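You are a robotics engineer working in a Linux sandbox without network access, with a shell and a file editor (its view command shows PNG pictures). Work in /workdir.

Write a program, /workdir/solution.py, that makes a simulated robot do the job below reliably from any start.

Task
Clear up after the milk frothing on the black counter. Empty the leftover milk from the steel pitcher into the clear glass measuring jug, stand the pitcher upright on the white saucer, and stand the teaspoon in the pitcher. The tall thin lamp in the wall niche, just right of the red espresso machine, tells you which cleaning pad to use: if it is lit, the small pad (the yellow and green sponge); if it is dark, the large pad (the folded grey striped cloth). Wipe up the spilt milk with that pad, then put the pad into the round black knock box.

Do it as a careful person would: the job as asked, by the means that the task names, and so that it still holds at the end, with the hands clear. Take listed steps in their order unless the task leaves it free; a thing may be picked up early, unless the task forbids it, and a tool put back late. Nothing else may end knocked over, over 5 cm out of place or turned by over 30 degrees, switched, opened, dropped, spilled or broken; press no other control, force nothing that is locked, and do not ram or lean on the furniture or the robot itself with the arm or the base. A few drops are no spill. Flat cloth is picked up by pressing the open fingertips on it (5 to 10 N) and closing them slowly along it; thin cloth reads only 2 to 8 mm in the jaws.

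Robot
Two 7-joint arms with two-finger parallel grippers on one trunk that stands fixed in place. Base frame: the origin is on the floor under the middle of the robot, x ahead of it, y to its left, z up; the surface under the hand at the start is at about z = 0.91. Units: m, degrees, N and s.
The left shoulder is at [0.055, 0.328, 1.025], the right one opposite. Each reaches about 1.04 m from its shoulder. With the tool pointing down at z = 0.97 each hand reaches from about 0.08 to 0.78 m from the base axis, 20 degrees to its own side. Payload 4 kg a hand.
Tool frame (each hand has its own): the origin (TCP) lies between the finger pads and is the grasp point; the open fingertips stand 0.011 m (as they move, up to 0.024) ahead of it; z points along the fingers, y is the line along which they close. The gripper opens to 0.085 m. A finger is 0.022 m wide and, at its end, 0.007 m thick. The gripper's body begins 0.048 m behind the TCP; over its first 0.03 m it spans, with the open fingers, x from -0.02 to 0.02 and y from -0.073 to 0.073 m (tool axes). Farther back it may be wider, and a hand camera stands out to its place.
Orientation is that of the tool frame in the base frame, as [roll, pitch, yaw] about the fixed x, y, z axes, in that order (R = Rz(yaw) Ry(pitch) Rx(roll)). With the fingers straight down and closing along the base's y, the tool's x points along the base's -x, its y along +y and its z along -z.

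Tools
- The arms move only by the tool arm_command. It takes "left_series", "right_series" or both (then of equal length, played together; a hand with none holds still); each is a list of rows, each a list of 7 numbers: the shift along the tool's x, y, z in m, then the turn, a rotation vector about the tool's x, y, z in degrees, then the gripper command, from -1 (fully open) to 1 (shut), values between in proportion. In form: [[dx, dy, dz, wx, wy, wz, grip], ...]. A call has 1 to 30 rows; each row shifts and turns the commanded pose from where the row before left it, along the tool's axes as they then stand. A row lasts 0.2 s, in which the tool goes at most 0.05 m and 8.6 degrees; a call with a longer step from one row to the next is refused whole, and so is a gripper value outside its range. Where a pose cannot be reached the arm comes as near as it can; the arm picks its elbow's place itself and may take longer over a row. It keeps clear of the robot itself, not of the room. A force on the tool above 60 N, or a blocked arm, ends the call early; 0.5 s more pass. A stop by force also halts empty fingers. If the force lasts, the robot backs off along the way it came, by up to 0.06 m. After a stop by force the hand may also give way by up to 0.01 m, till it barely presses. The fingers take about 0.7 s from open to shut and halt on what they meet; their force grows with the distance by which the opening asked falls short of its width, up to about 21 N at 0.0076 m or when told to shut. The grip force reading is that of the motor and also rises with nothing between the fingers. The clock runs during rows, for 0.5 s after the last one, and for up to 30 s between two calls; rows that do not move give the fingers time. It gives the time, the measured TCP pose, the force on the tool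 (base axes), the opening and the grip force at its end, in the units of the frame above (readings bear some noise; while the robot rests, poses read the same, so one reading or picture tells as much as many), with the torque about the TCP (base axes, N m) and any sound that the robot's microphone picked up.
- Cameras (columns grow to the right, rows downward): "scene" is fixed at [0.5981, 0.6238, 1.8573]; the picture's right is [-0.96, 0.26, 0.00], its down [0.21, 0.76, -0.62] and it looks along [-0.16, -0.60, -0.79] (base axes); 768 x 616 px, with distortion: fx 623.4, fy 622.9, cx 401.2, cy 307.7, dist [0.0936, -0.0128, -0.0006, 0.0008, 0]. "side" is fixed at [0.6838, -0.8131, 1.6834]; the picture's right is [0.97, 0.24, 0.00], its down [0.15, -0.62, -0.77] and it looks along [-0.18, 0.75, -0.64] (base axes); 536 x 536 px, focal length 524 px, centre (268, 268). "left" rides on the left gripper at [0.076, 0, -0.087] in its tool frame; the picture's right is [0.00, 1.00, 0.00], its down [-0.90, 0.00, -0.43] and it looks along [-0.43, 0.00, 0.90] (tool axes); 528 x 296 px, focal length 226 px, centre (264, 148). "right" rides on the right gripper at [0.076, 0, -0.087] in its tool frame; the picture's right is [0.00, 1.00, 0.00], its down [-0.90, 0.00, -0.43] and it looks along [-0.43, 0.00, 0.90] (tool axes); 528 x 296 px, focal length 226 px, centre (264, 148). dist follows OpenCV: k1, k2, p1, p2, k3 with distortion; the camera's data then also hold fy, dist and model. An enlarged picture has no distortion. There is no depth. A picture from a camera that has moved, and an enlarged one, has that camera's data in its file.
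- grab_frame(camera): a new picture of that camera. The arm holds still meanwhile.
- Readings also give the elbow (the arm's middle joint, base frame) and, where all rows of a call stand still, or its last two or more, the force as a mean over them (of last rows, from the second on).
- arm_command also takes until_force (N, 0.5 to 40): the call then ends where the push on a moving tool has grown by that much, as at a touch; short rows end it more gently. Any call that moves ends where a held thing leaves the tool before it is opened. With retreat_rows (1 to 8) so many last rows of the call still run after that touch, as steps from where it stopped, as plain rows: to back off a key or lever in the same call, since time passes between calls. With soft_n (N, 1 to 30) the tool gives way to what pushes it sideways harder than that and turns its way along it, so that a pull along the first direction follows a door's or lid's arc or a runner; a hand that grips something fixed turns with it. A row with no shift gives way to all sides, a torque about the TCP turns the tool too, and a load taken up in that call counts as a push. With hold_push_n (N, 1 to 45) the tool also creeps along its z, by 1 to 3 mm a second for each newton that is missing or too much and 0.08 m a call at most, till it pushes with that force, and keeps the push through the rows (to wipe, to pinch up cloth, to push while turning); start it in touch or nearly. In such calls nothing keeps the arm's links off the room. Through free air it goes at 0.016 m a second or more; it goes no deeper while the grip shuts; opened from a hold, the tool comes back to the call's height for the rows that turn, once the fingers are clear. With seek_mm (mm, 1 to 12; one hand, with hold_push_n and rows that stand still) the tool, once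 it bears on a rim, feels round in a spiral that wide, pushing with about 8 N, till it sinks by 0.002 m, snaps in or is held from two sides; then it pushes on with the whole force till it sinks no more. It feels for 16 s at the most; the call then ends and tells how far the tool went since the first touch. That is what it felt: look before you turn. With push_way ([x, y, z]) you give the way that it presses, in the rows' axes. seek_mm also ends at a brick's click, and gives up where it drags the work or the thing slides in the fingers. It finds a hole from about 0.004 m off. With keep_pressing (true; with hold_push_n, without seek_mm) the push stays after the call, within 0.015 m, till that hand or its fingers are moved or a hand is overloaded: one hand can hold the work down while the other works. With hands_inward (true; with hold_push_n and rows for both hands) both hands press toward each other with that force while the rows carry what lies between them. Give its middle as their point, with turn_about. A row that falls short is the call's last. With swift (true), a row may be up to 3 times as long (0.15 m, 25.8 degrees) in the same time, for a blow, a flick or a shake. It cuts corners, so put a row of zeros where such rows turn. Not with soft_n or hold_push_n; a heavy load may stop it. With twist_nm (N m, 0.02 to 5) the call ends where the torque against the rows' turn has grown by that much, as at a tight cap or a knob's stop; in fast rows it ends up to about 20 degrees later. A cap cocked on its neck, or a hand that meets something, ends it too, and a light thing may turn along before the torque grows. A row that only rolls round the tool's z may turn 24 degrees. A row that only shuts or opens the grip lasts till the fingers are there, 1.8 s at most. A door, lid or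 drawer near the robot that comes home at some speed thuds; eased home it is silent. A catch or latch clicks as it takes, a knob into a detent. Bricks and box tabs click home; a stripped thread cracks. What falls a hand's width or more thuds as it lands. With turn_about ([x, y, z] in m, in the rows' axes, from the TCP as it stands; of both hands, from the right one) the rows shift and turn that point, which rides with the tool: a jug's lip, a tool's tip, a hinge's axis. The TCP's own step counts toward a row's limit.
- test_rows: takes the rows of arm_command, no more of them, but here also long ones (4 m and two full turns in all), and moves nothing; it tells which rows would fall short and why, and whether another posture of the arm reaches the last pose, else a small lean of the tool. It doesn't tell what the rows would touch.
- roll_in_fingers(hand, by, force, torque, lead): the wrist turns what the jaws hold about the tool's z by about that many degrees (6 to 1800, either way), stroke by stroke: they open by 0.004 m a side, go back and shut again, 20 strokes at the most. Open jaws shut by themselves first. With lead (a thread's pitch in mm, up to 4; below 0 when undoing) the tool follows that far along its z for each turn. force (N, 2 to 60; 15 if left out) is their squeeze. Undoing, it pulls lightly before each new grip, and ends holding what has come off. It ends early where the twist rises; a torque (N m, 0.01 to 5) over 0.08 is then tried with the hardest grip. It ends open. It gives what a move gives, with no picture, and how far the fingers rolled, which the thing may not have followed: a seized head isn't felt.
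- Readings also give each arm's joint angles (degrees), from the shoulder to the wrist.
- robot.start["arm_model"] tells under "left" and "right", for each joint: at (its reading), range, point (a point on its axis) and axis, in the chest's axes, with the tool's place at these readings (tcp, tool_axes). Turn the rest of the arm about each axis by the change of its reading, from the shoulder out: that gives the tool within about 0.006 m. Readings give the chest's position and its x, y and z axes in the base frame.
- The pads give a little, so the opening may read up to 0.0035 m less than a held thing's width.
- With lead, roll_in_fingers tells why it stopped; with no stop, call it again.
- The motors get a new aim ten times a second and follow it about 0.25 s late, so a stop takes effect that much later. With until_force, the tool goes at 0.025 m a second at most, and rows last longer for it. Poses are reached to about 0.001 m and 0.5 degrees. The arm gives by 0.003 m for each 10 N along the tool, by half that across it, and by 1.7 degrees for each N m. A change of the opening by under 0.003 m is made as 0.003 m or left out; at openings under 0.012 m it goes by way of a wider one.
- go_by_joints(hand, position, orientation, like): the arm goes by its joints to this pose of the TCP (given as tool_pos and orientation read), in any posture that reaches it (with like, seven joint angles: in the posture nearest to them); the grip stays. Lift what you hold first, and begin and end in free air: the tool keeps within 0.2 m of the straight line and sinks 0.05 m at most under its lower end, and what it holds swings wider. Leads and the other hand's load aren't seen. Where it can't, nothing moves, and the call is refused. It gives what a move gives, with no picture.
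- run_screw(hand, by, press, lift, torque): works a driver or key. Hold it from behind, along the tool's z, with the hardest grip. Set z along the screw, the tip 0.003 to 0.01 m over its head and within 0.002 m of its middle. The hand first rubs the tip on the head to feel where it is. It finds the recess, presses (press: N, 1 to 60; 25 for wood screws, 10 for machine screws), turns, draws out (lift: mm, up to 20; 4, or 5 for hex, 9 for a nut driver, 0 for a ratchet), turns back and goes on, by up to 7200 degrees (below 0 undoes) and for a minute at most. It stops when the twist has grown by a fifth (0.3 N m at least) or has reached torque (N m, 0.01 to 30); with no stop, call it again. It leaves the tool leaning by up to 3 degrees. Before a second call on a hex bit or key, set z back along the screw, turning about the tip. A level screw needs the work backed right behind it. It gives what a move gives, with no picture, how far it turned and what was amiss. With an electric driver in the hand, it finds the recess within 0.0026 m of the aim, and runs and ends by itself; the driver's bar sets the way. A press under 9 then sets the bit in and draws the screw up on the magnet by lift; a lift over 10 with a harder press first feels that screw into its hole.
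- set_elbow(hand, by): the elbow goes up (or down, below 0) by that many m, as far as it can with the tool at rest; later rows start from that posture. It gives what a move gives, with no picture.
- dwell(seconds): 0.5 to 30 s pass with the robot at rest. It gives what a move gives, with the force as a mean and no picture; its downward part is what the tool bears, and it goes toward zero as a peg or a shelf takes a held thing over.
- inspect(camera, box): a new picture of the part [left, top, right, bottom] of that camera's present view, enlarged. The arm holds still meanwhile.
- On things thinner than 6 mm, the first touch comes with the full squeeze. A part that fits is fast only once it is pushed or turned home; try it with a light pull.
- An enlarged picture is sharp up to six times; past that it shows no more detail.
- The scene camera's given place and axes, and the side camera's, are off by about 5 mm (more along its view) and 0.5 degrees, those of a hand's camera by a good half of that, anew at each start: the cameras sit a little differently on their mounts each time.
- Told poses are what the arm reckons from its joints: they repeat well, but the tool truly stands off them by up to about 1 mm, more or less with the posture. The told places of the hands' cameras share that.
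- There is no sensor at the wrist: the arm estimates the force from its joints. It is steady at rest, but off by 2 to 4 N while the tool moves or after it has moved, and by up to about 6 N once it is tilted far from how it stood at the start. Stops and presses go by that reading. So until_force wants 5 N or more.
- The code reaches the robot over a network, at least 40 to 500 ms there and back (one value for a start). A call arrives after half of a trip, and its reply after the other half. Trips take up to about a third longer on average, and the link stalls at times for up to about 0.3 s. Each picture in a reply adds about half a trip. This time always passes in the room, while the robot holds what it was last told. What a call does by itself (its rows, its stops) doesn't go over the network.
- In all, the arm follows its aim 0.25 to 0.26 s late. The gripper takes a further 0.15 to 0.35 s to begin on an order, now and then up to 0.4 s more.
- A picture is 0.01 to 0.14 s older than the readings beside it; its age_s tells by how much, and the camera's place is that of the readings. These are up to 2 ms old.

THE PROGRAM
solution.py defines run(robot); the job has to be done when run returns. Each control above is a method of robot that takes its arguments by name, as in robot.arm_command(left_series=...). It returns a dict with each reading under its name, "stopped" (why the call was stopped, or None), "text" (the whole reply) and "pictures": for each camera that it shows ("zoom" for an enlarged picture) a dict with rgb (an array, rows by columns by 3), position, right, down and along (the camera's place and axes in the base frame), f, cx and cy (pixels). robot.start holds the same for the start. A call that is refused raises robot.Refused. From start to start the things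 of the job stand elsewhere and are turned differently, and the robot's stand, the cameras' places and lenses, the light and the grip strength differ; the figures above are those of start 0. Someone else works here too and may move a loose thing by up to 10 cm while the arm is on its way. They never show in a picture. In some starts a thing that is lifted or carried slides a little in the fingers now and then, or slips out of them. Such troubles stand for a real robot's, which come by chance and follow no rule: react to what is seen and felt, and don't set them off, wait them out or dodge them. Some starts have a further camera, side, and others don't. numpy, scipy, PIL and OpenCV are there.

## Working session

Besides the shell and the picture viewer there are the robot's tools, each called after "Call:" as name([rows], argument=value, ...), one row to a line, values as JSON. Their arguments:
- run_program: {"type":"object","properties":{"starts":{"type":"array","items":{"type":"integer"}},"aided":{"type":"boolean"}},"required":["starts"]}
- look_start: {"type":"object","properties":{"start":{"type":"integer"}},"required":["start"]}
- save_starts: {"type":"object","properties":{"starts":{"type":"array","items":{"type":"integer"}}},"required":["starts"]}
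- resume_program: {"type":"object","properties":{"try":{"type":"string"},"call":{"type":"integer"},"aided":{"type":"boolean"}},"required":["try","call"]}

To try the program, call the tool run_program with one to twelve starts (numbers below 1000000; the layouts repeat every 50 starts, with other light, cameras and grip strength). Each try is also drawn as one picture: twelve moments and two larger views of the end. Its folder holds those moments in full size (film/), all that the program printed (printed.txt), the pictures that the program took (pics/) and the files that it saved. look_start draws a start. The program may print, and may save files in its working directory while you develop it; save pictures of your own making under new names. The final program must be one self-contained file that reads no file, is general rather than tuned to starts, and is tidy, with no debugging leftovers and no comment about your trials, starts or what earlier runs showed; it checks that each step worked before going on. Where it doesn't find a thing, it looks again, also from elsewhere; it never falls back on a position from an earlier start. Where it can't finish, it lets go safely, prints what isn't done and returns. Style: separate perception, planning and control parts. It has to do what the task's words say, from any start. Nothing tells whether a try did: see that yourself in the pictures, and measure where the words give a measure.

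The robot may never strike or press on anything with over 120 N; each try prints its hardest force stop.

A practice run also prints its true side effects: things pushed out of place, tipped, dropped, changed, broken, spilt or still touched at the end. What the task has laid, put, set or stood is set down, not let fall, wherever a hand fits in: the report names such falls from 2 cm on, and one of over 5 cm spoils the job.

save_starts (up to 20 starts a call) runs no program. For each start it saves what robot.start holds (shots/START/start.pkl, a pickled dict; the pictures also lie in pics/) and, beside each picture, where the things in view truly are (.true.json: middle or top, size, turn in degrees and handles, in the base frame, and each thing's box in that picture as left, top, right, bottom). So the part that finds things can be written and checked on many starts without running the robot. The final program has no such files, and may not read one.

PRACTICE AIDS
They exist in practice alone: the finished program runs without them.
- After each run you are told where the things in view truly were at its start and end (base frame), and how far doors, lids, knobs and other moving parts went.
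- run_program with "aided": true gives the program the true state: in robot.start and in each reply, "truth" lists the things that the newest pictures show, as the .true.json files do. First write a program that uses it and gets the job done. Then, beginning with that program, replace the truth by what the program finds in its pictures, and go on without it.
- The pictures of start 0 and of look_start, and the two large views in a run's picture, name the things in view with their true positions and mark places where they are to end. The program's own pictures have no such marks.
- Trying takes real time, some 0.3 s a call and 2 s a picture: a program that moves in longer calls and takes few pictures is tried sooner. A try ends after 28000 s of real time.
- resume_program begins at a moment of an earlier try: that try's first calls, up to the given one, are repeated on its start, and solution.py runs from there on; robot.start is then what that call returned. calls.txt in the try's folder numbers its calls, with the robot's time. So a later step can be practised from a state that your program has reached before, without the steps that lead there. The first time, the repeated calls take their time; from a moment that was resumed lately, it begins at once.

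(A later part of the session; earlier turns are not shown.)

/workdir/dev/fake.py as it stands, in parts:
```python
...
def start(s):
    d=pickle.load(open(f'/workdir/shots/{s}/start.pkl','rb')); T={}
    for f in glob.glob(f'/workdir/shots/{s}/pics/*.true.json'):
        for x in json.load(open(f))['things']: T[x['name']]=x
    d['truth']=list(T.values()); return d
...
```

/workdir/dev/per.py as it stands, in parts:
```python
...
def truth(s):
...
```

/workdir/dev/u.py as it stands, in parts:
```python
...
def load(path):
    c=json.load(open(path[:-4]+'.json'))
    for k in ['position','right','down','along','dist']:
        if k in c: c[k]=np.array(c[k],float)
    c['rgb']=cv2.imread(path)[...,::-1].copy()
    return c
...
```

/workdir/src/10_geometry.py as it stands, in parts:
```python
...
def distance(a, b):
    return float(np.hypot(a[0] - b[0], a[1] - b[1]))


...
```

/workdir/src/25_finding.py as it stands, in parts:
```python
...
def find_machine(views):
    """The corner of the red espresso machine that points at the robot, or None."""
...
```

```bash
cd /workdir; cat src/40_kinematics.py src/45_planner.py src/60_control.py
```

```text
# ---------------------------------------------------------------- planning: the arms and what is in their way

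class Kinematics:
    """One arm's joints, from the model that the robot gives."""

    def __init__(self, start, side):
        model, chest = start["arm_model"][side], np.array(start["chest position"])
        self.rest = np.radians(model["at"])
        self.limits = np.radians(model["range"])
        self.points = np.array(model["point"]) + chest
        self.axes = np.array(model["axis"]) / np.linalg.norm(model["axis"], axis=1)[:, None]
        self.skew = np.array([np.cross(np.eye(3), axis) for axis in self.axes])
        self.skew_squared = self.skew @ self.skew
        self.tool = shift(*(model["tcp"] + chest))
        self.tool[:3, :3] = Rotation.from_matrix(np.array(model["tool_axes"]).T).as_matrix()
        self.wrist = placed(np.linalg.inv(self.tool), self.points[5])
        self.shoulder = np.array([*self.points[0, :2], self.points[1, 2]])

    def forward(self, joints):
        """The tool's pose, and a point and the axis of each joint."""
        change = (joints - self.rest)[:, None, None]
        turns = np.eye(3) + np.sin(change) * self.skew + (1 - np.cos(change)) * self.skew_squared
        links = np.tile(np.eye(4), (7, 1, 1))
        links[:, :3, :3] = turns
        links[:, :3, 3] = self.points - np.einsum("nij,nj->ni", turns, self.points)
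        for index in range(1, 7):
            links[index] = links[index - 1] @ links[index]
        points = np.einsum("nij,nj->ni", links[:, :3, :3], self.points) + links[:, :3, 3]
        return links[6] @ self.tool, points, np.einsum("nij,nj->ni", links[:, :3, :3], self.axes)

    def reach(self, joints, goal):
        """The posture at a nearby pose, by the least joint motion, as the robot itself picks it."""
        for _ in range(8):
            pose, points, axes = self.forward(joints)
            swing = goal[:3, :3] @ pose[:3, :3].T
            error = np.r_[goal[:3, 3] - pose[:3, 3], (swing - swing.T)[[2, 0, 1], [1, 2, 0]] / 2]
            if np.abs(error).max() < 1.5e-3:
                return joints
            jacobian = np.vstack([np.cross(axes, pose[:3, 3] - points).T, axes.T])
            joints = joints + jacobian.T @ np.linalg.solve(jacobian @ jacobian.T + 1e-4 * np.eye(6), error)
        return None

    def margin(self, joints):
        """Degrees left to the nearest end of a joint; an outstretched elbow counts as one."""
        room = np.minimum(joints - self.limits[:, 0], self.limits[:, 1] - joints)
        return float(np.degrees(min(room.min(), joints[3] - np.radians(15))))

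    def follow(self, joints, poses):
        """The postures along a path, or None where the arm cannot follow it."""
        track = []
        for pose in poses:
            following = self.reach(joints, pose)
            if following is None or np.abs(following - joints).max() > 0.45:
                return None
            if self.margin(following) < min(JOINT_MARGIN, self.margin(joints) - 0.5):
                return None
            joints = following
            track.append(joints)
        return track

    def postures(self, pose, swivels=(0, -30, 30, -60, 60)):
        """Elbow-up postures that reach a pose."""
        wrist, found = placed(pose, self.wrist), []
        for swivel in swivels:
            joints = np.radians([0, 20, swivel, 80, 0, 0, 0])
            joints[0] = self.axes[0, 2] * np.radians(heading_of(wrist - self.shoulder))
            for _ in range(25):
                straight, points, axes = self.forward(joints)
                error = wrist - points[5]
                if np.abs(error).max() < 2e-4:
                    break
                jacobian = np.cross(axes[[0, 1, 3]], points[5] - points[[0, 1, 3]]).T
                step = jacobian.T @ np.linalg.solve(jacobian @ jacobian.T + 1e-4 * np.eye(3), error)
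                joints[[0, 1, 3]] += step / max(1, np.abs(step).max() / 0.5)
            else:
                continue
            signs = np.sign((axes[4:] @ straight[:3, :3])[[0, 1, 2], [2, 1, 2]])
            roll, bend, spin = euler_zyz(straight[:3, :3].T @ pose[:3, :3])
            for angles in ((roll, bend, spin), (roll + 180, -bend, spin + 180)):
                posture = np.r_[joints[:4], signs * np.radians(wrapped(np.array(angles)))]
                if self.margin(posture) >= JOINT_MARGIN:
                    found.append(posture)
        return found

    def link_balls(self, joints):
        """The upper arm and the forearm as balls (rows of x, y, z and radius), with room to spare."""
        points = self.forward(joints)[1]
        shares = np.array([0.0, 0.25, 0.5, 0.75])[:, None]
        centres = np.vstack([points[3] + shares * (points[5] - points[3]), points[3] + shares[1:3] * (points[1] - points[3])])
        return np.c_[centres, [0.075, 0.07, 0.06, 0.055, 0.065, 0.065]]

    def limbs(self, joints, opening):
        """The arm, the hand and its fingers as chains of balls that cover them in a picture."""
        tool, points, _ = self.forward(joints)
        half, tip = opening / 2, tip_reach(opening)
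        arm = np.c_[[points[0] - [0, 0, 0.3], points[1], points[3], points[5], placed(tool, (0, 0, -0.11))], [0.055] * 4 + [0.042]]
        parts = [[(0.078, 0, -0.10, 0.03), (0.055, 0, -0.15, 0.05), (-0.038, 0, -0.103, 0.026)]]
        parts += [[(0, side * (half + 0.004), tip - 0.006, 0.012), (0, side * (half + 0.008), tip - 0.04, 0.015),
                   (0, side * (0.04 + 0.3 * half), -0.06, 0.022), (0, 0, -0.06, 0.02)] for side in (1, -1)]
        return [arm] + [shape_at(tool, np.array(part)) for part in parts]


def euler_zyz(matrix):
    roll = np.arctan2(matrix[1, 2], matrix[0, 2])
    rest = Rotation.from_euler("z", -roll).as_matrix() @ matrix
    return np.degrees([roll, np.arctan2(rest[0, 2], rest[2, 2]), np.arctan2(rest[1, 0], rest[1, 1])])


def tip_reach(opening):
    """How far the fingertips stand ahead of the tool's origin."""
    return 0.024 - 0.013 * (opening / FULL_OPENING) ** 2


def hand_shape(opening):
    """The hand as balls in the tool's axes; the four of the fingertips come first."""
    half, tip = opening / 2, tip_reach(opening)
    pairs = [(0.0, half + 0.003, tip - 0.009, 0.009), (0.0, half + 0.005, tip - 0.027, 0.012),
             (0.0, half + 0.014, tip - 0.051, 0.019), (0.0, 0.044 + 0.3 * half, -0.078, 0.020),
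             (0.0, 0.018, -0.075, 0.023), (0.055, 0.026, -0.152, 0.026)]
    middle = [(0.078, 0.0, -0.100, 0.026), (-0.038, 0.0, -0.103, 0.024), (0.0, 0.0, -0.309, 0.055)]
    middle += [(0.0, 0.0, back, 0.041) for back in (-0.125, -0.165, -0.205, -0.25)]
    return np.array([(x, side * y, z, radius) for x, y, z, radius in pairs for side in (1, -1)] + middle)


def shape_at(pose, shape):
    return np.c_[placed(pose, shape[:, :3]), shape[:, 3]]


@dataclass
class Space:
    """What stands on and about the counter: upright cylinders (x, y, radius, top), boxes and balls."""
    cylinders: list
    boxes: list
    balls: np.ndarray

    def clearance(self, balls):
        centres = balls[:, None, :3]
        x, y, radius, top = np.array(self.cylinders).T
        beyond = np.stack([np.hypot(centres[..., 0] - x, centres[..., 1] - y) - radius, centres[..., 2] - top], -1)
        low, high = np.array(self.boxes).transpose(1, 0, 2)
        gaps = [signed_distance(beyond), signed_distance(np.maximum(low - centres, centres - high)),
                np.linalg.norm(centres - self.balls[:, :3], axis=-1) - self.balls[:, 3]]
        return float((np.hstack(gaps) - balls[:, 3:]).min())

    def hand_clearance(self, poses, shape):
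        """The least gap round a hand on its way; only its fingertips and its load may meet the counter."""
        balls = np.array([shape_at(pose, shape) for pose in poses])
        body = balls[:, 4:len(hand_shape(0))]
        return min(self.clearance(balls.reshape(-1, 4)), (body[..., 2] - body[..., 3]).min() - TOP)

    def link_clearance(self, kinematics, track):
        balls = np.vstack([kinematics.link_balls(joints) for joints in track])
        return min(self.clearance(balls), (balls[:, 2] - balls[:, 3]).min() - TOP)


def signed_distance(beyond):
    return np.linalg.norm(np.maximum(beyond, 0), axis=-1) + np.minimum(beyond.max(-1), 0)


# ---------------------------------------------------------------- planning: the choice of motions

@dataclass
class Option:
    """One way to do a step: the tool's path, how little it is liked, and what the step needs to know of it."""
    path: list
    cost: float = 0.0
    detail: object = None


@dataclass
class Plan:
    """An option that the arm can follow; the postures of `route` lead to its path, and `end` is the last on it."""
    option: Option
    cost: float
    route: list
    end: np.ndarray


@dataclass
class Planner:
    """Chooses among options by playing them through with one arm.

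    On the route, `shape` (the hand and its load) keeps clear of all of `space`; on the path itself,
    `work_shape` keeps clear of `work_space`, which leaves out what the step is meant to touch.
    Where `upright` is given, that axis of the tool stays pointing up on the route.
    """
    kinematics: Kinematics
    shape: np.ndarray
    space: Space
    work_shape: np.ndarray
    work_space: Space
    upright: np.ndarray = None

    def ranked(self, options):
        """The options in which the hand is clear, with their costs and poses, the best first."""
        ranked = []
        for option in options:
            wrists = np.array([placed(pose, self.kinematics.wrist) for pose in option.path])
            spans = np.linalg.norm(wrists - self.kinematics.shoulder, axis=1)
            if WRIST_SPAN[0] < spans.min() and spans.max() < WRIST_SPAN[1]:
                poses = option.path[:1] + (subdivided(option.path, 0.025, 8) if len(option.path) > 1 else [])
                gap = min(self.work_space.hand_clearance(poses, self.work_shape), self.space.hand_clearance(poses[:1], self.shape))
                if gap > 0.002:
                    ranked.append((option.cost + 2 * shortfall(gap, 0.015), option, poses))
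        return sorted(ranked, key=lambda entry: entry[0])

    def strain(self, track):
        """How near the joints come to their ends and the links to the room; infinite where they touch it."""
        if track is None:
            return np.inf
        gap = self.work_space.link_clearance(self.kinematics, track[::2] + track[-1:])
        margin = min(self.kinematics.margin(joints) for joints in track)
        return shortfall(gap, 0.1) + shortfall(margin, 25) if gap > 0.01 else np.inf

    def plans(self, joints, options):
        """Plans from a posture, in about the order of their worth."""
        ranked, pending = self.ranked(options), []
        for index, (cost, option, poses) in enumerate(ranked):
            for posture in self.kinematics.postures(poses[0]):
                track = self.kinematics.follow(posture, poses)
                travel = 0.2 * np.abs(posture - joints).max() + 0.12 * abs(posture[2]) + 0.08 * abs(posture[4])
                total = cost + travel + self.strain(track)
                if np.isfinite(total):
                    pending.append(Plan(option, total, [posture], track[-1]))
            pending.sort(key=lambda plan: plan.cost)
            bound = ranked[index + 1][0] + 0.6 if index + 1 < len(ranked) else np.inf
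            while pending and pending[0].cost <= bound:
                plan = pending.pop(0)
                route = self.route(joints, plan.route[0])
                if route:
                    yield replace(plan, route=route)

    def plan(self, joints, options):
        return next(self.plans(joints, options), None)

    def can_follow(self, joints, path):
        """Whether the tool can go straight on from a posture through the poses of a path."""
        poses = subdivided([self.kinematics.forward(joints)[0]] + path, 0.025, 8)
        return self.work_space.hand_clearance(poses[2:] or poses, self.work_shape) > -0.002 \
            and np.isfinite(self.strain(self.kinematics.follow(joints, poses)))

    def gap(self, track):
        """The least room round arm, hand and load in these postures; none where the load would tilt."""
        poses = [self.kinematics.forward(joints)[0] for joints in track]
        if self.upright is not None and min(pose[2, :3] @ self.upright for pose in poses) < np.cos(np.radians(18)):
            return -1.0
        lowest = min((balls[:, 2] - balls[:, 3]).min() for balls in (shape_at(pose, self.shape) for pose in poses))
        return min(self.space.hand_clearance(poses, self.shape), lowest - TOP, self.space.link_clearance(self.kinematics, track))

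    def route(self, start, goal):
        """Postures to pass on the way from one to another, or None."""
        def clear(a, b):
            return self.gap(np.linspace(a, b, 2 + int(np.abs(b - a).max() / 0.09))) >= wanted

        wanted = np.clip(0.8 * self.gap([start, goal]), 0.002, 0.035)
        if clear(start, goal):
            return self.hops(start, goal)
        random = np.random.default_rng(0)
        limits = self.kinematics.limits + np.radians([15, -15])
        for attempt in range(60):
            spread = np.array([0.4, 0.3, 0.3, 0.4, 0.5, 0.5, 0.5]) * attempt / 30
            via = start + random.uniform(0.3, 0.7) * (goal - start) + spread * random.normal(size=7)
            via = self.righted(np.clip(via - [0, 0.2, 0, 0, 0, 0, 0], limits[:, 0], limits[:, 1]))
            if via is not None and self.gap([via]) > 0.05 and clear(start, via) and clear(via, goal):
                return self.hops(start, via) + self.hops(via, goal)
        return None

    def righted(self, joints):
        """A nearby posture in which the load stands upright, or None."""
        if self.upright is None:
            return joints
        pose = self.kinematics.forward(joints)[0]
        level = pose.copy()
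        level[:3, :3] = Rotation.align_vectors([(0, 0, 1)], [pose[:3, :3] @ self.upright])[0].as_matrix() @ pose[:3, :3]
        track = self.kinematics.follow(joints, subdivided([pose, level], 0.03, 10))
        return track[-1] if track else None

    def hops(self, start, goal):
        """Cuts a move by the joints into parts in which the tool keeps near the straight line."""
        places = np.array([self.kinematics.forward(joints)[0][:3, 3] for joints in np.linspace(start, goal, 9)])
        strays = np.linalg.norm(places - np.linspace(places[0], places[-1], 9), axis=1).max()
        if strays < 0.14 and places[:, 2].min() > min(places[0, 2], places[-1, 2]) - 0.03:
            return [goal]
        middle = (start + goal) / 2
        return self.hops(start, middle) + self.hops(middle, goal)


def shortfall(value, wanted):
    return max(0.0, 1 - value / wanted) ** 2


# ---------------------------------------------------------------- control

class Trouble(Exception):
    """A step did not go as planned."""


class Link:
    """The robot and its latest readings."""

    def __init__(self, robot):
        self.robot, self.readings = robot, robot.start

    def call(self, control, **arguments):
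        try:
            reply = getattr(self.robot, control)(**arguments)
        except self.robot.Refused as refusal:
            raise Trouble(f"{control} was refused: {refusal}") from None
        if "time" in reply:
            self.readings = reply
        return reply


class Arm:
    """Moves one arm and its gripper."""

    def __init__(self, link, side):
        self.link, self.side = link, side
        self.kinematics = Kinematics(link.robot.start, side)
        self.grip = -1.0

    def reading(self, name):
        return np.array(self.link.readings[f"{self.side}_{name}"])

    @property
    def pose(self):
        pose = shift(*self.reading("tool_pos"))
        pose[:3, :3] = Rotation.from_euler("xyz", self.reading("orientation"), degrees=True).as_matrix()
        return pose

    @property
    def joints(self):
        return np.radians(self.reading("joint angles"))

    @property
    def opening(self):
        return float(self.reading("opening"))

    def send(self, rows, **options):
        """Plays rows, as many calls as they take; gives the reason if they were stopped."""
        calls = -(-len(rows) // MAX_ROWS)
        for part in np.array_split(np.array(rows, float), calls):
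            stopped = self.link.call("arm_command", **{f"{self.side}_series": part.tolist()}, **options)["stopped"]
            if stopped:
                return stopped
        return None

    def rows(self, waypoints, pace):
        poses = [self.pose] + subdivided([self.pose] + list(waypoints), *pace, eased=True)
        steps = [np.linalg.inv(a) @ b for a, b in zip(poses, poses[1:])]
        return [[*step[:3, 3], *Rotation.from_matrix(step[:3, :3]).as_rotvec(degrees=True), self.grip] for step in steps]

    def move(self, waypoints, pace=BRISK):
        """Takes the tool through the waypoints and checks that it has arrived."""
        stopped = self.send(self.rows(waypoints, pace))
        way, angle = separation(self.pose, waypoints[-1])
        if stopped or way > 0.012 or angle > 4:
            raise Trouble(stopped or f"the {self.side} hand fell short")

    def feel(self, goal, force=6.0, pace=CREEP):
        """Goes toward a pose until the hand meets something; tells whether it did."""
        return self.send(self.rows([goal], pace), until_force=force) is not None

    def slide(self, waypoints, force, pace=GENTLE):
        """Goes along the waypoints while bearing down on the counter."""
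        down = self.pose[:3, :3].T @ [0, 0, -1]
        stopped = self.send(self.rows(waypoints, pace), hold_push_n=force, push_way=down.tolist())
        if stopped:
            raise Trouble(stopped)

    def set_opening(self, opening, rows=1, **options):
        """Drives the fingers to an opening, over so many rows."""
        goal = float(np.clip(1 - 2 * opening / FULL_OPENING, -1, 1))
        steps = list(np.linspace(self.grip, goal, rows + 1)[1:]) + [goal, goal]
        self.grip = goal
        self.send([[0, 0, 0, 0, 0, 0, grip] for grip in steps], **options)

    def take_posture(self, joints):
        pose = self.kinematics.forward(joints)[0]
        angles = Rotation.from_matrix(pose[:3, :3]).as_euler("xyz", degrees=True)
        reply = self.link.call("go_by_joints", hand=self.side, position=pose[:3, 3].tolist(),
                               orientation=angles.tolist(), like=np.degrees(joints).tolist())
        if reply["stopped"] or np.abs(self.joints - joints).max() > np.radians(20):
            raise Trouble(reply["stopped"] or f"the {self.side} arm took another posture")

    def lead_in(self, plan, pace=BRISK):
        """Brings the arm to the first pose of a plan."""
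        for kind, stops in plan.lead:
            if kind == "poses":
                self.move(stops, pace)
            else:
                for joints in stops:
                    if np.abs(joints - self.joints).max() > 0.02:
                        self.take_posture(joints)
```

```bash
cd /workdir; for f in dev/per.py dev/fake.py dev/exp_lib.py dev/e1.py dev/e2.py dev/e3.py dev/e4.py dev/u.py dev/mont.py; do echo "### $f"; cat $f; done; cat /tmp/t3.py /tmp/t5.py; ls runs; ls shots/1
```

```text
### dev/per.py
"""offline perception helpers"""
import pickle,json,glob,sys,time
sys.path.insert(0,'/workdir/dev')
from mont import mont
exec(open('/workdir/dev/exp_head.py').read())
for f in sorted(glob.glob('/workdir/src/[0-4]*.py')): exec(compile(open(f).read(),f,'exec'))
S12=[1,2,3,5,6,7,8,11,12,13,21,32]
np.set_printoptions(precision=4,suppress=True,linewidth=170)
def truth(s):
    T={}
    for f in glob.glob(f'/workdir/shots/{s}/pics/*.true.json'):
        for x in json.load(open(f))['things']: T[x['name']]=x
    o={}
    t=T['milk pitcher']; o['pitcher']=(*(t['centre'][:2]+.0165*unit(t['yaw'])),t['yaw'])
    t=T['measuring jug']; o['jug']=(*(t['centre'][:2]+.0205*unit(t['yaw'])),t['yaw'])
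    for k,n in (('saucer','saucer'),('spoon','teaspoon'),('knock box','knock box')): t=T[n]; o[k]=(*t['centre'][:2],t['yaw']+90*(k=='knock box'))
    for k,n in (('sponge','sponge'),('cloth','bar cloth')):
        if n in T:
            t=T[n]; C=np.array(t['corners']); a,b=C[1]-C[0],C[2]-C[1]
            o[k]=(*C[:,:2].mean(0),heading_of(a if np.hypot(*a[:2])>np.hypot(*b[:2]) else b))
    return o
def limbs_of(start,rd):
    L=[]
    for h in SIDES: L+=Kinematics(start,h).limbs(np.radians(rd[h+'_joint angles']),rd[h+'_opening'])
    return L
def start_views(s):
    d=pickle.load(open(f'/workdir/shots/{s}/start.pkl','rb')); L=limbs_of(d,d)
    return d,[View(n,p,np.eye(4),L) for n,p in d['pictures'].items()]
def survey(s,side=True):
    d,V0=start_views(s); log=pickle.load(open(f'/workdir/runs/015_start{s}/log.pkl','rb'))
    mk=lambda k,cam,m=np.eye(4): View(cam,log[k]['pic'],m,limbs_of(d,log[k]['readings']))
    names=[n for n in d['pictures'] if side or n!='side']
    V1=[mk(n,n) for n in names]
    V0=[v for v in V0 if v.camera in names]
    mounts=calibrate([v for v in V0 if v.camera in SIDES]+[mk('lamp','left')]+V1)
    for v in V0: v.pose=v.told@mounts[v.camera]
    Z={k:mk(k,k.split(':')[0],mounts[k.split(':')[0]]) for k in log if ':' in k and k.split(':')[0] in names}
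    Z['lamp']=mk('lampzoom','left',mounts['left']); Z['lampwide']=mk('lamp','left',mounts['left'])
    return V0,V1,Z,mounts
### dev/fake.py
"""kinematic dry run: python3 dev/fake.py START"""
import sys,pickle,json,runpy,numpy as np,glob
from scipy.spatial.transform import Rotation
def start(s):
    d=pickle.load(open(f'/workdir/shots/{s}/start.pkl','rb')); T={}
    for f in glob.glob(f'/workdir/shots/{s}/pics/*.true.json'):
        for x in json.load(open(f))['things']: T[x['name']]=x
    d['truth']=list(T.values()); return d
class Fake:
    class Refused(Exception): pass
    def __init__(s,n,M):
        s.start=start(n); s.M=M; s.k={h:M['Kinematics'](s.start,h) for h in('left','right')}
        s.q={h:s.k[h].rest.copy() for h in s.k}; s.d=dict(s.start)
    def out(s):
        d=dict(s.d)
        for h in s.k:
            T=s.k[h].forward(s.q[h])[0]; d[h+'_tool_pos']=T[:3,3].round(4).tolist(); d[h+'_orientation']=Rotation.from_matrix(T[:3,:3]).as_euler('xyz',degrees=True).tolist(); d[h+'_joint angles']=np.degrees(s.q[h]).round(1).tolist()
        return d
    def arm_command(s,**kw):
        for h in s.k:
            T=s.k[h].forward(s.q[h])[0]
            for r in kw.get(h+'_series',[]):
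                assert np.linalg.norm(r[:3])<=.05 and np.linalg.norm(r[3:6])<=8.6,r
                D=np.eye(4); D[:3,3]=r[:3]; D[:3,:3]=Rotation.from_rotvec(r[3:6],degrees=True).as_matrix(); T=T@D
                q=s.k[h].reach(s.q[h],T); assert q is not None and s.k[h].margin(q)>-3,('reach',np.degrees(s.q[h]))
                s.q[h]=q
        return s.out()
    def go_by_joints(s,hand,like,**kw): s.q[hand]=np.radians(like); return s.out()
    def __getattr__(s,n): return lambda **kw: s.out()
if __name__=='__main__':
    M=runpy.run_path('/workdir/solution.py'); M['run'](Fake(int(sys.argv[1]),M))
### dev/exp_lib.py
np.set_printoptions(precision=4,suppress=True,linewidth=160)
def truth(d,name):
    return [x for x in d['truth'] if x['name']==name][0]
class X:
    def __init__(s,robot):
        s.r=robot; s.link=Link(robot); s.arms={h:Arm(s.link,h) for h in('left','right')}; s.cams=robot.start['pictures']; s.T={x['name']:x for x in robot.start['truth']}
        for a in s.arms.values():
            if a.opening<.08: a.grip=1
    def space(s,h,without=()):
        cyl=[(-.05,0,.055,2.)]
        for n,r in [('milk pitcher',.06),('measuring jug',.077),('saucer',.06),('knock box',.07)]:
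            if n not in without and n in s.T: cyl.append((*s.T[n]['centre'][:2],r,s.T[n]['foot_top_z'][1]))
        o=s.arms['left' if h=='right' else 'right']
        return Space(cyl,[((.6,.56,0),(2,2,1.45)),((.88,-2,0),(2,2,1.01)),((.7,-2,1.36),(2,2,3))],np.vstack([o.kinematics.link_balls(o.joints),shape_at(o.pose,hand_shape(.085))+[0,0,0,.03]]))
    def plan(s,h,opts,without=(),opening=.085):
        a=s.arms[h]; p=Planner(a.kinematics,hand_shape(opening),s.space(h,without),s.space(h)).free_plan(a.joints,opts)
        print('plan',p.cost,p.option.detail,[np.degrees(q).round() for q in p.lead[0][1]]); a.lead_in(p); return p.option
    def park(s,h):
        y=1 if h=='left' else -1
        s.plan(h,[Option([tool_pose((.36,.42*y,1.22),15*y,65)])])
    def show(s,h,tag=''):
        L=s.link.readings; print(tag,'t',L['time'],h,L[h+'_tool_pos'],'F',L[h+'_force'],'open',L[h+'_opening'],L[h+'_grasp_force'],L['stopped'] or '',[(k,v) for k,v in L.items() if not k.startswith(('left','right','chest','time','text','truth','pict','stopped','arm_m'))] or '')
    def zoom(s,name,P,rad,c=None):
        c=c or (s.cams[name] if name in('scene','side') else s.r.grab_frame(camera=name)['pictures'][name])
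        d=np.array(P)-c['position']; z=d@c['along']; u=c['cx']+c['f']*(d@c['right'])/z; v=c['cy']+c['f']*(d@c['down'])/z
        h=c['f']*rad/z; H,W=c['rgb'].shape[:2]; w=h*W/H
        u=np.clip(u,w,W-w); v=np.clip(v,h,H-h)
        return s.r.inspect(camera=name,box=[float(u-w),float(v-h),float(u+w),float(v+h)])
def resumed(robot,n):
    import json,glob
    d=pickle.load(open(f'/workdir/shots/{n}/start.pkl','rb')); T={}
    for f in glob.glob(f'/workdir/shots/{n}/pics/*.true.json'):
        for x in json.load(open(f))['things']: T[x['name']]=x
    print('resume keys',[k for k in robot.start if not k.startswith(('left','right'))],list(robot.start.get('pictures',{})))
    now=robot.dwell(seconds=.5)
    for x in now.get('truth',[]): T[x['name']]=x
    robot.start={**d,**now,'pictures':d['pictures'],'truth':list(T.values())}
### dev/e1.py
def run(robot):
    b=X(robot); h='right'; b.cams=robot.start['pictures']; cam='side'
    t=truth(robot.start,'milk pitcher'); P=shift(*t['centre'][:2],TOP)@turn('z',t['yaw'])@shift(.0175)
    J=np.array(truth(robot.start,'measuring jug')['centre']); S=np.array(truth(robot.start,'saucer')['centre'])
    jt=truth(robot.start,'measuring jug'); J[:2]+=unit(jt['yaw'])*.0215
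    G=tool_pose((0,0,.058),90,20)
    if (P@G)[0,2]<0: G=tool_pose((0,0,.058),-90,20)
    G=G@shift(0,0,-.004)
    side=np.sign(G[1,2])
    hd=heading_of(J-b.k[h].shoulder)-90*side
    def pour(th):
        lip=np.array([.038,0,.095])
        z=1.022+np.interp(th,[0,45,90,125],[.115,.08,.055,.05])
        return shift(*(J[:2]-.012*unit(hd)),z)@turn('z',hd)@turn('y',th)@shift(*-lip)@G
    pre=P@G@shift(0,0,-.07)
    way=[shift(0,0,.15)@pre,pre,P@G,shift(0,0,.15)@P@G]+[pour(t) for t in range(0,130,10)]
    b.park('left'); b.park('right'); b.start_path(h,way)
    b.go(h,way[1:2]); robot.grab_frame(camera=h); b.go(h,way[2:3],.02); robot.grab_frame(camera=h)
    b.dwell(h); b.grip(h,1); b.go(h,way[3:4],.02); b.dwell(h); r=robot.grab_frame(camera=h); print(truth(r,'milk pitcher'), b.pose(h)@np.linalg.inv(G)@shift(-.0175,0,.0485))
    b.go(h,[pour(0)],.02,4); b.dwell(h)
    th=0
    for t in [40,60,70,80,90,100,110,120]:
        b.go(h,[pour(x) for x in np.linspace(th,t,5)[1:]],.02,3); th=t
        r=b.zoom(cam,J+[0,0,.09],.13); print(t,truth(r,'milk pitcher'))
        robot.grab_frame(camera=h)
        b.dwell(h,1)
    b.go(h,[pour(x) for x in range(120,-1,-10)],.03,6); b.dwell(h)
    D=shift(S[0],S[1],.925)@turn('z',heading_of(S-b.k[h].shoulder)-90*side)@G
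    b.go(h,[shift(0,0,.12)@D,shift(0,0,.015)@D],.03)
    b.go(h,[shift(0,0,-.015)@D],.003,until_force=6); print(b.last['text']); b.dwell(h)
    b.grip(h,-1); b.go(h,[b.pose(h)@shift(0,0,-.08)],.02)
    r=b.zoom(cam,S+[0,0,.05],.1); print(truth(r,'milk pitcher'))
    b.zoom(cam,J,.1)
### dev/e2.py
def run(robot):
    b=X(robot); h='left'; a=b.arms[h]
    b.park('left'); b.park('right')
    t=b.T['sponge']; C=np.array(t['corners']); hd=heading_of(C[1]-C[0]); c=np.array(t['centre']); spill=np.array([.501,.115,TOP])
    opts=[]
    for d in (hd,hd+180):
        G=tool_pose((*(c[:2]-.035*unit(d)),.934),d,30)
        opts.append(Option([shift(0,0,.15)@G@shift(0,0,-.03),shift(0,0,.03)@G@shift(0,0,-.03),G,shift(0,0,.05)@G],detail=d))
    o=b.plan(h,opts); G=o.path[2]
    a.move(o.path[1:3],GENTLE); b.show(h); a.set_opening(0); b.show(h,'shut')
    a.move(o.path[3:],GENTLE); b.show(h); print(truth(robot.grab_frame(camera=h),'sponge'))
    b.zoom('side',c+[0,0,.05],.1)
    W=shift(*(spill[:2]-c[:2]+.015*unit(o.detail)))@G
    a.move([shift(0,0,.05)@W,shift(0,0,.012)@W],GENTLE); b.show(h)
    print(a.feel(shift(0,0,-.01)@W)); b.show(h,'touch')
    T=a.pose
    a.slide([shift(.04,0)@T,shift(-.04,0)@T,T],6); b.show(h,'slid'); print(b.link.readings['text'][-400:]); print(truth(b.link.readings,'sponge'))
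    b.zoom('side',spill,.1)
    a.move([shift(0,0,.2)@a.pose]); b.zoom('scene',spill,.1); b.zoom('side',spill,.1)
    r=robot.grab_frame(camera=h); print(truth(r,'sponge'))
### dev/e3.py
def run(robot):
    resumed(robot,0)
    b=X(robot); h='left'; a=b.arms[h]
    t=b.T['knock box']; B=np.array(t['centre'][:2]); opts=[]
    grasp=tool_pose((-.035,0,.008),0,30)
    for d in (t['yaw'],t['yaw']+180):
      for side in (1,-1):
       for g in (-30,-15,15,30):
        S=shift(*(B+side*.032*unit(d)),1.03)@turn('z',d)@turn('x',g)@turn('y',90)
        opts.append(Option([S@shift(-.07)@grasp,S@grasp],.01*abs(g),detail=(d,side,g)))
    o=b.plan(h,opts,['knock box'],.03)
    r=b.zoom('side',[*B,1.05],.12); print(truth(r,'sponge')); robot.grab_frame(camera=h)
    print(a.feel(o.path[1],6,(.01,2))); b.show(h)
    r=b.zoom('side',[*B,1.05],.12); print(truth(r,'sponge'))
    a.set_opening(.07); b.show(h); a.move([o.path[0]],GENTLE); b.show(h)
    r=b.zoom('scene',[*B,1.0],.12); print(truth(r,'sponge')); robot.grab_frame(camera=h)
### dev/e4.py
def run(robot):
    import time
    t0=time.time()
    b=X(robot); log={}
    def keep(tag,r):
        p=list(r['pictures'].values())[0]
        log[tag]={'pic':p,'readings':{k:v for k,v in b.link.readings.items() if k.startswith(('left','right'))},'truth':r.get('truth')}
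        return p
    b.plan('left',[Option([tool_pose((.45,.27,1.28),25,45,False)])]); b.show('left'); print(time.time()-t0)
    c=keep('lamp',robot.grab_frame(camera='left'))
    keep('lampzoom',b.zoom('left',(1.15,.66,1.2),.2,c))
    b.plan('left',[Option([tool_pose((.40,.34,1.33),-15,45)])]); b.show('left'); print(time.time()-t0)
    b.plan('right',[Option([tool_pose((.40,-.34,1.33),15,45)])]); b.show('right'); print(time.time()-t0)
    for n in b.cams:
        c=keep(n,robot.grab_frame(camera=n))
        for name in ('milk pitcher','measuring jug','teaspoon','knock box'):
            if name in b.T:
                if n=='left' and name in('milk pitcher',) or n=='right' and name=='knock box': continue
                keep(n+':'+name,b.zoom(n,b.T[name]['centre'],.13,c))
    print(time.time()-t0)
    pickle.dump(log,open('log.pkl','wb'))
### dev/u.py
import json,cv2,numpy as np,sys,pickle
sys.path.insert(0,'/workdir/dev')
from mont import mont
def load(path):
    c=json.load(open(path[:-4]+'.json'))
    for k in ['position','right','down','along','dist']:
        if k in c: c[k]=np.array(c[k],float)
    c['rgb']=cv2.imread(path)[...,::-1].copy()
    return c
def proj(c,P):
    d=np.array(P)-c['position']; x,y,z=d@c['right'],d@c['down'],d@c['along']
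    x=x/z;y=y/z
    if 'dist' in c:
        k1,k2,p1,p2,k3=c['dist']; r2=x*x+y*y; k=1+k1*r2+k2*r2*r2+k3*r2**3
        x,y=x*k+2*p1*x*y+p2*(r2+2*x*x),y*k+p1*(r2+2*y*y)+2*p2*x*y
    return c['cx']+c['f']*x,c['cy']+c.get('fy',c['f'])*y,z
def plane(c,o,ex,ey,xr,yr,res,grid=0.01,gain=1):
    xs=np.arange(xr[0],xr[1],res); ys=np.arange(yr[1],yr[0],-res)
    X,Y=np.meshgrid(xs,ys)
    P=np.array(o)+X[...,None]*np.array(ex)+Y[...,None]*np.array(ey)
    u,v,z=proj(c,P)
    im=cv2.remap(c['rgb'],(u-.5).astype('f4'),(v-.5).astype('f4'),cv2.INTER_CUBIC)[...,::-1].copy()
    im=np.clip(255*(im/255.)**(1/gain),0,255).astype('u1')
    if grid:
        ov=im.copy()
        for g in np.arange(np.ceil(xr[0]/grid),xr[1]/grid):
            x=int(round((g*grid-xr[0])/res)); cv2.line(ov,(x,0),(x,9999),(255,255,0),1); cv2.putText(im,'%d'%round(g*grid*1000),(x+2,12),0,.4,(0,255,255),1)
        for g in np.arange(np.ceil(yr[0]/grid),yr[1]/grid):
            y=int(round((yr[1]-g*grid)/res)); cv2.line(ov,(0,y),(9999,y),(255,255,0),1); cv2.putText(im,'%d'%round(g*grid*1000),(2,y-2),0,.4,(0,255,255),1)
        im=cv2.addWeighted(im,.7,ov,.3,0)
    return im
### dev/mont.py
import sys,cv2,numpy as np
def mont(ims,cols,w=None):
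    if w: ims=[cv2.resize(i,(w,int(i.shape[0]*w/i.shape[1])),interpolation=cv2.INTER_AREA if w<i.shape[1] else cv2.INTER_CUBIC) for i in ims]
    H=max(i.shape[0] for i in ims);W=max(i.shape[1] for i in ims)
    rows=(len(ims)+cols-1)//cols
    o=np.zeros((rows*H,cols*W,3),np.uint8)
    for k,i in enumerate(ims):
        o[k//cols*H:k//cols*H+i.shape[0],k%cols*W:k%cols*W+i.shape[1]]=i
    return o
if __name__=='__main__':
    out,cols,w=sys.argv[1],int(sys.argv[2]),int(sys.argv[3])
    ims=[]
    for f in sys.argv[4:]:
        i=cv2.imread(f)
        cv2.putText(i,f[-26:],(3,14),0,.45,(0,255,255),1)
        ims.append(i)
    cv2.imwrite(out,mont(ims,cols,w))
exec(open('/workdir/dev/per.py').read())
D={s:survey(s) for s in S12}
pickle.dump(D,open('/tmp/D.pkl','wb'))
exec(open('/workdir/dev/per.py').read())
cv2.setNumThreads(1)
D=pickle.load(open('/tmp/D.pkl','rb'))
names={'pitcher':'milk pitcher','jug':'measuring jug','spoon':'teaspoon','knock box':'knock box'}
def err(k,r,T):
    p=LOOKS[k].period or 1e-9
    return '%5.1f %5.1f %4.0f s%.2f'%(*(1000*(r.place[:2]-T[:2])),(r.yaw-T[2]+p/2)%p-p/2,r.score)
for k in sys.argv[1].split(','):
  look=LOOKS[k]; print(k)
  for s,(V0,V1,Z,m) in D.items():
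    T=truth(s); V=[v for v in V1 if v.camera!='side']; t=time.time()
    r=search(look,V,*WORK_AREA); t=time.time()-t
    r2=search(look,V,*WORK_AREA,taken=[T[k]])
    z=[Z[q] for q in Z if q.endswith(':'+names[k]) and not q.startswith('side')] if k in names else V
    f=refine(look,z,r)
    print(' ',s,'%.1fs'%t,err(k,r,T[k]),'| 2nd %.2f'%r2.score,min(T,key=lambda n:distance(T[n],r2.place)+9*(distance(T[n],r2.place)>.06)) if min(distance(T[n],r2.place) for n in T)<.06 else r2.place[:2].round(2),'|',err(k,f,T[k]))
003_start0
004_start0
005_start4
006_start4
007_start4
008_start0
009_start0
010_start4
011_start4
012_start0
013_start0
014_start0
015_start1
015_start11
015_start12
015_start13
015_start2
015_start21
015_start3
015_start32
015_start5
015_start6
015_start7
015_start8
pics
start.pkl
```

View /workdir/start0/pics/000_scene.png

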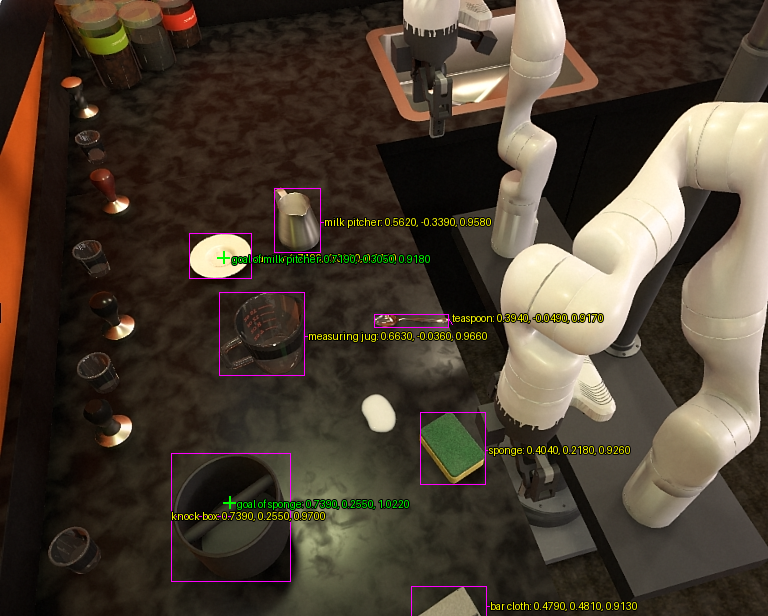

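```bash
cd /workdir; cat > /tmp/t7.py <<'EOF'
exec(open('/workdir/dev/per.py').read())
D=pickle.load(open('/tmp/D.pkl','rb'))
for s,(V0,V1,Z,m) in D.items():
    T=truth(s); c=np.array(T['cloth'][:2])+(.243,.177)
    V=[v for v in V1 if v.camera!='side']
    f=lambda V:(lambda r: None if r is None else (1000*(r-c)).round())(find_machine(V))
    print(s,c.round(3),f(V),f([v for v in V0 if v.camera!='side']),f([Z['lampwide']]),f(V+[Z['lampwide']]),f(V1+[Z['lampwide']]))
for s in range(0,40,5):
    d=pickle.load(open(f'/workdir/shots/{s}/start.pkl','rb')); print(s,d['left_tool_pos'],d['right_tool_pos'],list(d['pictures']))
# distances
for k in ('pitcher','jug','saucer','spoon','sponge','knock box'):
    r=[]
    for s in range(40):
        T=truth(s)
        if 'cloth' in T and k in T: r.append(distance(T[k],np.array(T['cloth'][:2])+(.02,-.365)))
    print(k,'to spill',np.sort(r)[:5].round(3),len(r))
EOF
python3 /tmp/t7.py
```

```text
Traceback (most recent call last):
  File "/tmp/t7.py", line 4, in <module>
    T=truth(s); c=np.array(T['cloth'][:2])+(.243,.177)
                           ~^^^^^^^^^
KeyError: 'cloth'
```

```bash
cd /workdir; cat > /tmp/t7.py <<'EOF'
exec(open('/workdir/dev/per.py').read())
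D=pickle.load(open('/tmp/D.pkl','rb'))
for s,(V0,V1,Z,m) in D.items():
    T=truth(s); c=np.array(T['cloth'][:2])+(.243,.177) if 'cloth' in T else np.zeros(2)
    V=[v for v in V1 if v.camera!='side']
    f=lambda V:(lambda r: None if r is None else (1000*(r-c)).round())(find_machine(V))
    print(s,c.round(3),f(V),f([v for v in V0 if v.camera!='side']),f([Z['lampwide']]),f(V+[Z['lampwide']]),f(V1+[Z['lampwide']]))
for s in range(0,40,5):
    d=pickle.load(open(f'/workdir/shots/{s}/start.pkl','rb')); print(s,d['left_tool_pos'],d['right_tool_pos'],list(d['pictures']))
# distances
for k in ('pitcher','jug','saucer','spoon','sponge','knock box'):
    r=[]
    for s in range(40):
        T=truth(s)
        if 'cloth' in T and k in T: r.append(distance(T[k],np.array(T['cloth'][:2])+(.02,-.365)))
    print(k,'to spill',np.sort(r)[:5].round(3),len(r))
print([(s,[k for k in LOOKS if k not in truth(s)]) for s in range(40) if len(truth(s))<7])
print(sorted((round(truth(s)['cloth'][0],2),round(truth(s)['cloth'][1],2)) for s in range(40) if 'cloth' in truth(s)))
EOF
python3 /tmp/t7.py
```

```text
1 [0. 0.] [684. 640.] [700. 644.] [680. 620.] [676. 620.] [676. 620.]
2 [0.624 0.608] [-8. -4.] [28. 16.] [ 4. 16.] [ 4. 16.] [ 4. 16.]
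3 [0.674 0.608] [ 6. 28.] [-2. 28.] [ 2. 12.] [-6. 12.] [-6. 12.]
5 [0. 0.] [736. 660.] [760. 708.] [744. 676.] [744. 676.] [744. 676.]
6 [0.674 0.608] [ 2. -4.] None [ 6. 16.] [ 6. 16.] [ 2. 16.]
7 [0.724 0.608] [-12.  24.] [-12.  24.] [ 8. 24.] [-0. 24.] [-0. 24.]
8 [0.624 0.558] [-20.  50.] [ 8. 54.] [-4. 10.] [-12.  10.] [ 8. 26.]
11 [0.674 0.558] [-6. -6.] None [-2. 10.] [-2. 10.] [ 6. 10.]
12 [0.674 0.608] [-2.  0.] None [10. 16.] [10. 16.] [10. 16.]
13 [0. 0.] [680. 660.] [696. 704.] [688. 676.] [688. 676.] [680. 676.]
21 [0.674 0.608] [-10.  44.] [70. 44.] [ 6. 16.] [ 2. 16.] [ 6. 28.]
32 [0.674 0.608] [10. 28.] [30. 28.] [ 6. 12.] [-2. 12.] [-2. 12.]
0 [0.3741, 0.3353, 1.1295] [0.3325, -0.1757, 1.273] ['scene', 'right', 'left', 'side']
5 [0.3537, 0.127, 1.2738] [0.3306, -0.1799, 1.2729] ['scene', 'right', 'left', 'side']
10 [0.3733, 0.335, 1.1294] [0.2986, -0.2285, 1.2729] ['scene', 'right', 'left', 'side']
15 [0.3735, 0.3357, 1.1293] [0.2925, -0.2369, 1.2731] ['scene', 'right', 'left', 'side']
20 [0.3734, 0.3354, 1.1293] [0.2966, -0.2317, 1.273] ['scene', 'right', 'left', 'side']
25 [0.3448, 0.1505, 1.273] [0.3382, -0.1658, 1.2726] ['scene', 'right', 'left', 'side']
30 [0.3742, 0.3358, 1.1297] [0.3001, -0.2271, 1.2729] ['scene', 'right', 'left', 'side']
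35 [0.3595, 0.1099, 1.2718] [0.3389, -0.1642, 1.2727] ['scene', 'right', 'left', 'side']
pitcher to spill [0.204 0.314 0.362 0.366 0.373] 25
jug to spill [0.146 0.166 0.178 0.195 0.208] 25
saucer to spill [0.257 0.297 0.401 0.43  0.443] 25
spoon to spill [0.131 0.136 0.142 0.162 0.164] 25
sponge to spill [0.121 0.124 0.127 0.127 0.139] 25
knock box to spill [0.207 0.22  0.239 0.241 0.246] 25
[(1, ['cloth']), (4, ['cloth']), (5, ['cloth']), (13, ['cloth']), (14, ['cloth']), (23, ['cloth']), (25, ['cloth']), (27, ['cloth']), (28, ['cloth']), (29, ['cloth']), (33, ['cloth']), (34, ['cloth']), (35, ['cloth']), (37, ['cloth']), (39, ['cloth'])]
[(np.float64(0.38), np.float64(0.38)), (np.float64(0.38), np.float64(0.38)), (np.float64(0.38), np.float64(0.38)), (np.float64(0.38), np.float64(0.43)), (np.float64(0.38), np.float64(0.43)), (np.float64(0.38), np.float64(0.43)), (np.float64(0.43), np.float64(0.38)), (np.float64(0.43), np.float64(0.38)), (np.float64(0.43), np.float64(0.38)), (np.float64(0.43), np.float64(0.38)), (np.float64(0.43), np.float64(0.38)), (np.float64(0.43), np.float64(0.38)), (np.float64(0.43), np.float64(0.38)), (np.float64(0.43), np.float64(0.43)), (np.float64(0.43), np.float64(0.43)), (np.float64(0.43), np.float64(0.43)), (np.float64(0.43), np.float64(0.43)), (np.float64(0.43), np.float64(0.43)), (np.float64(0.43), np.float64(0.43)), (np.float64(0.43), np.float64(0.43)), (np.float64(0.43), np.float64(0.43)), (np.float64(0.43), np.float64(0.43)), (np.float64(0.43), np.float64(0.43)), (np.float64(0.48), np.float64(0.43)), (np.float64(0.48), np.float64(0.48))]
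```

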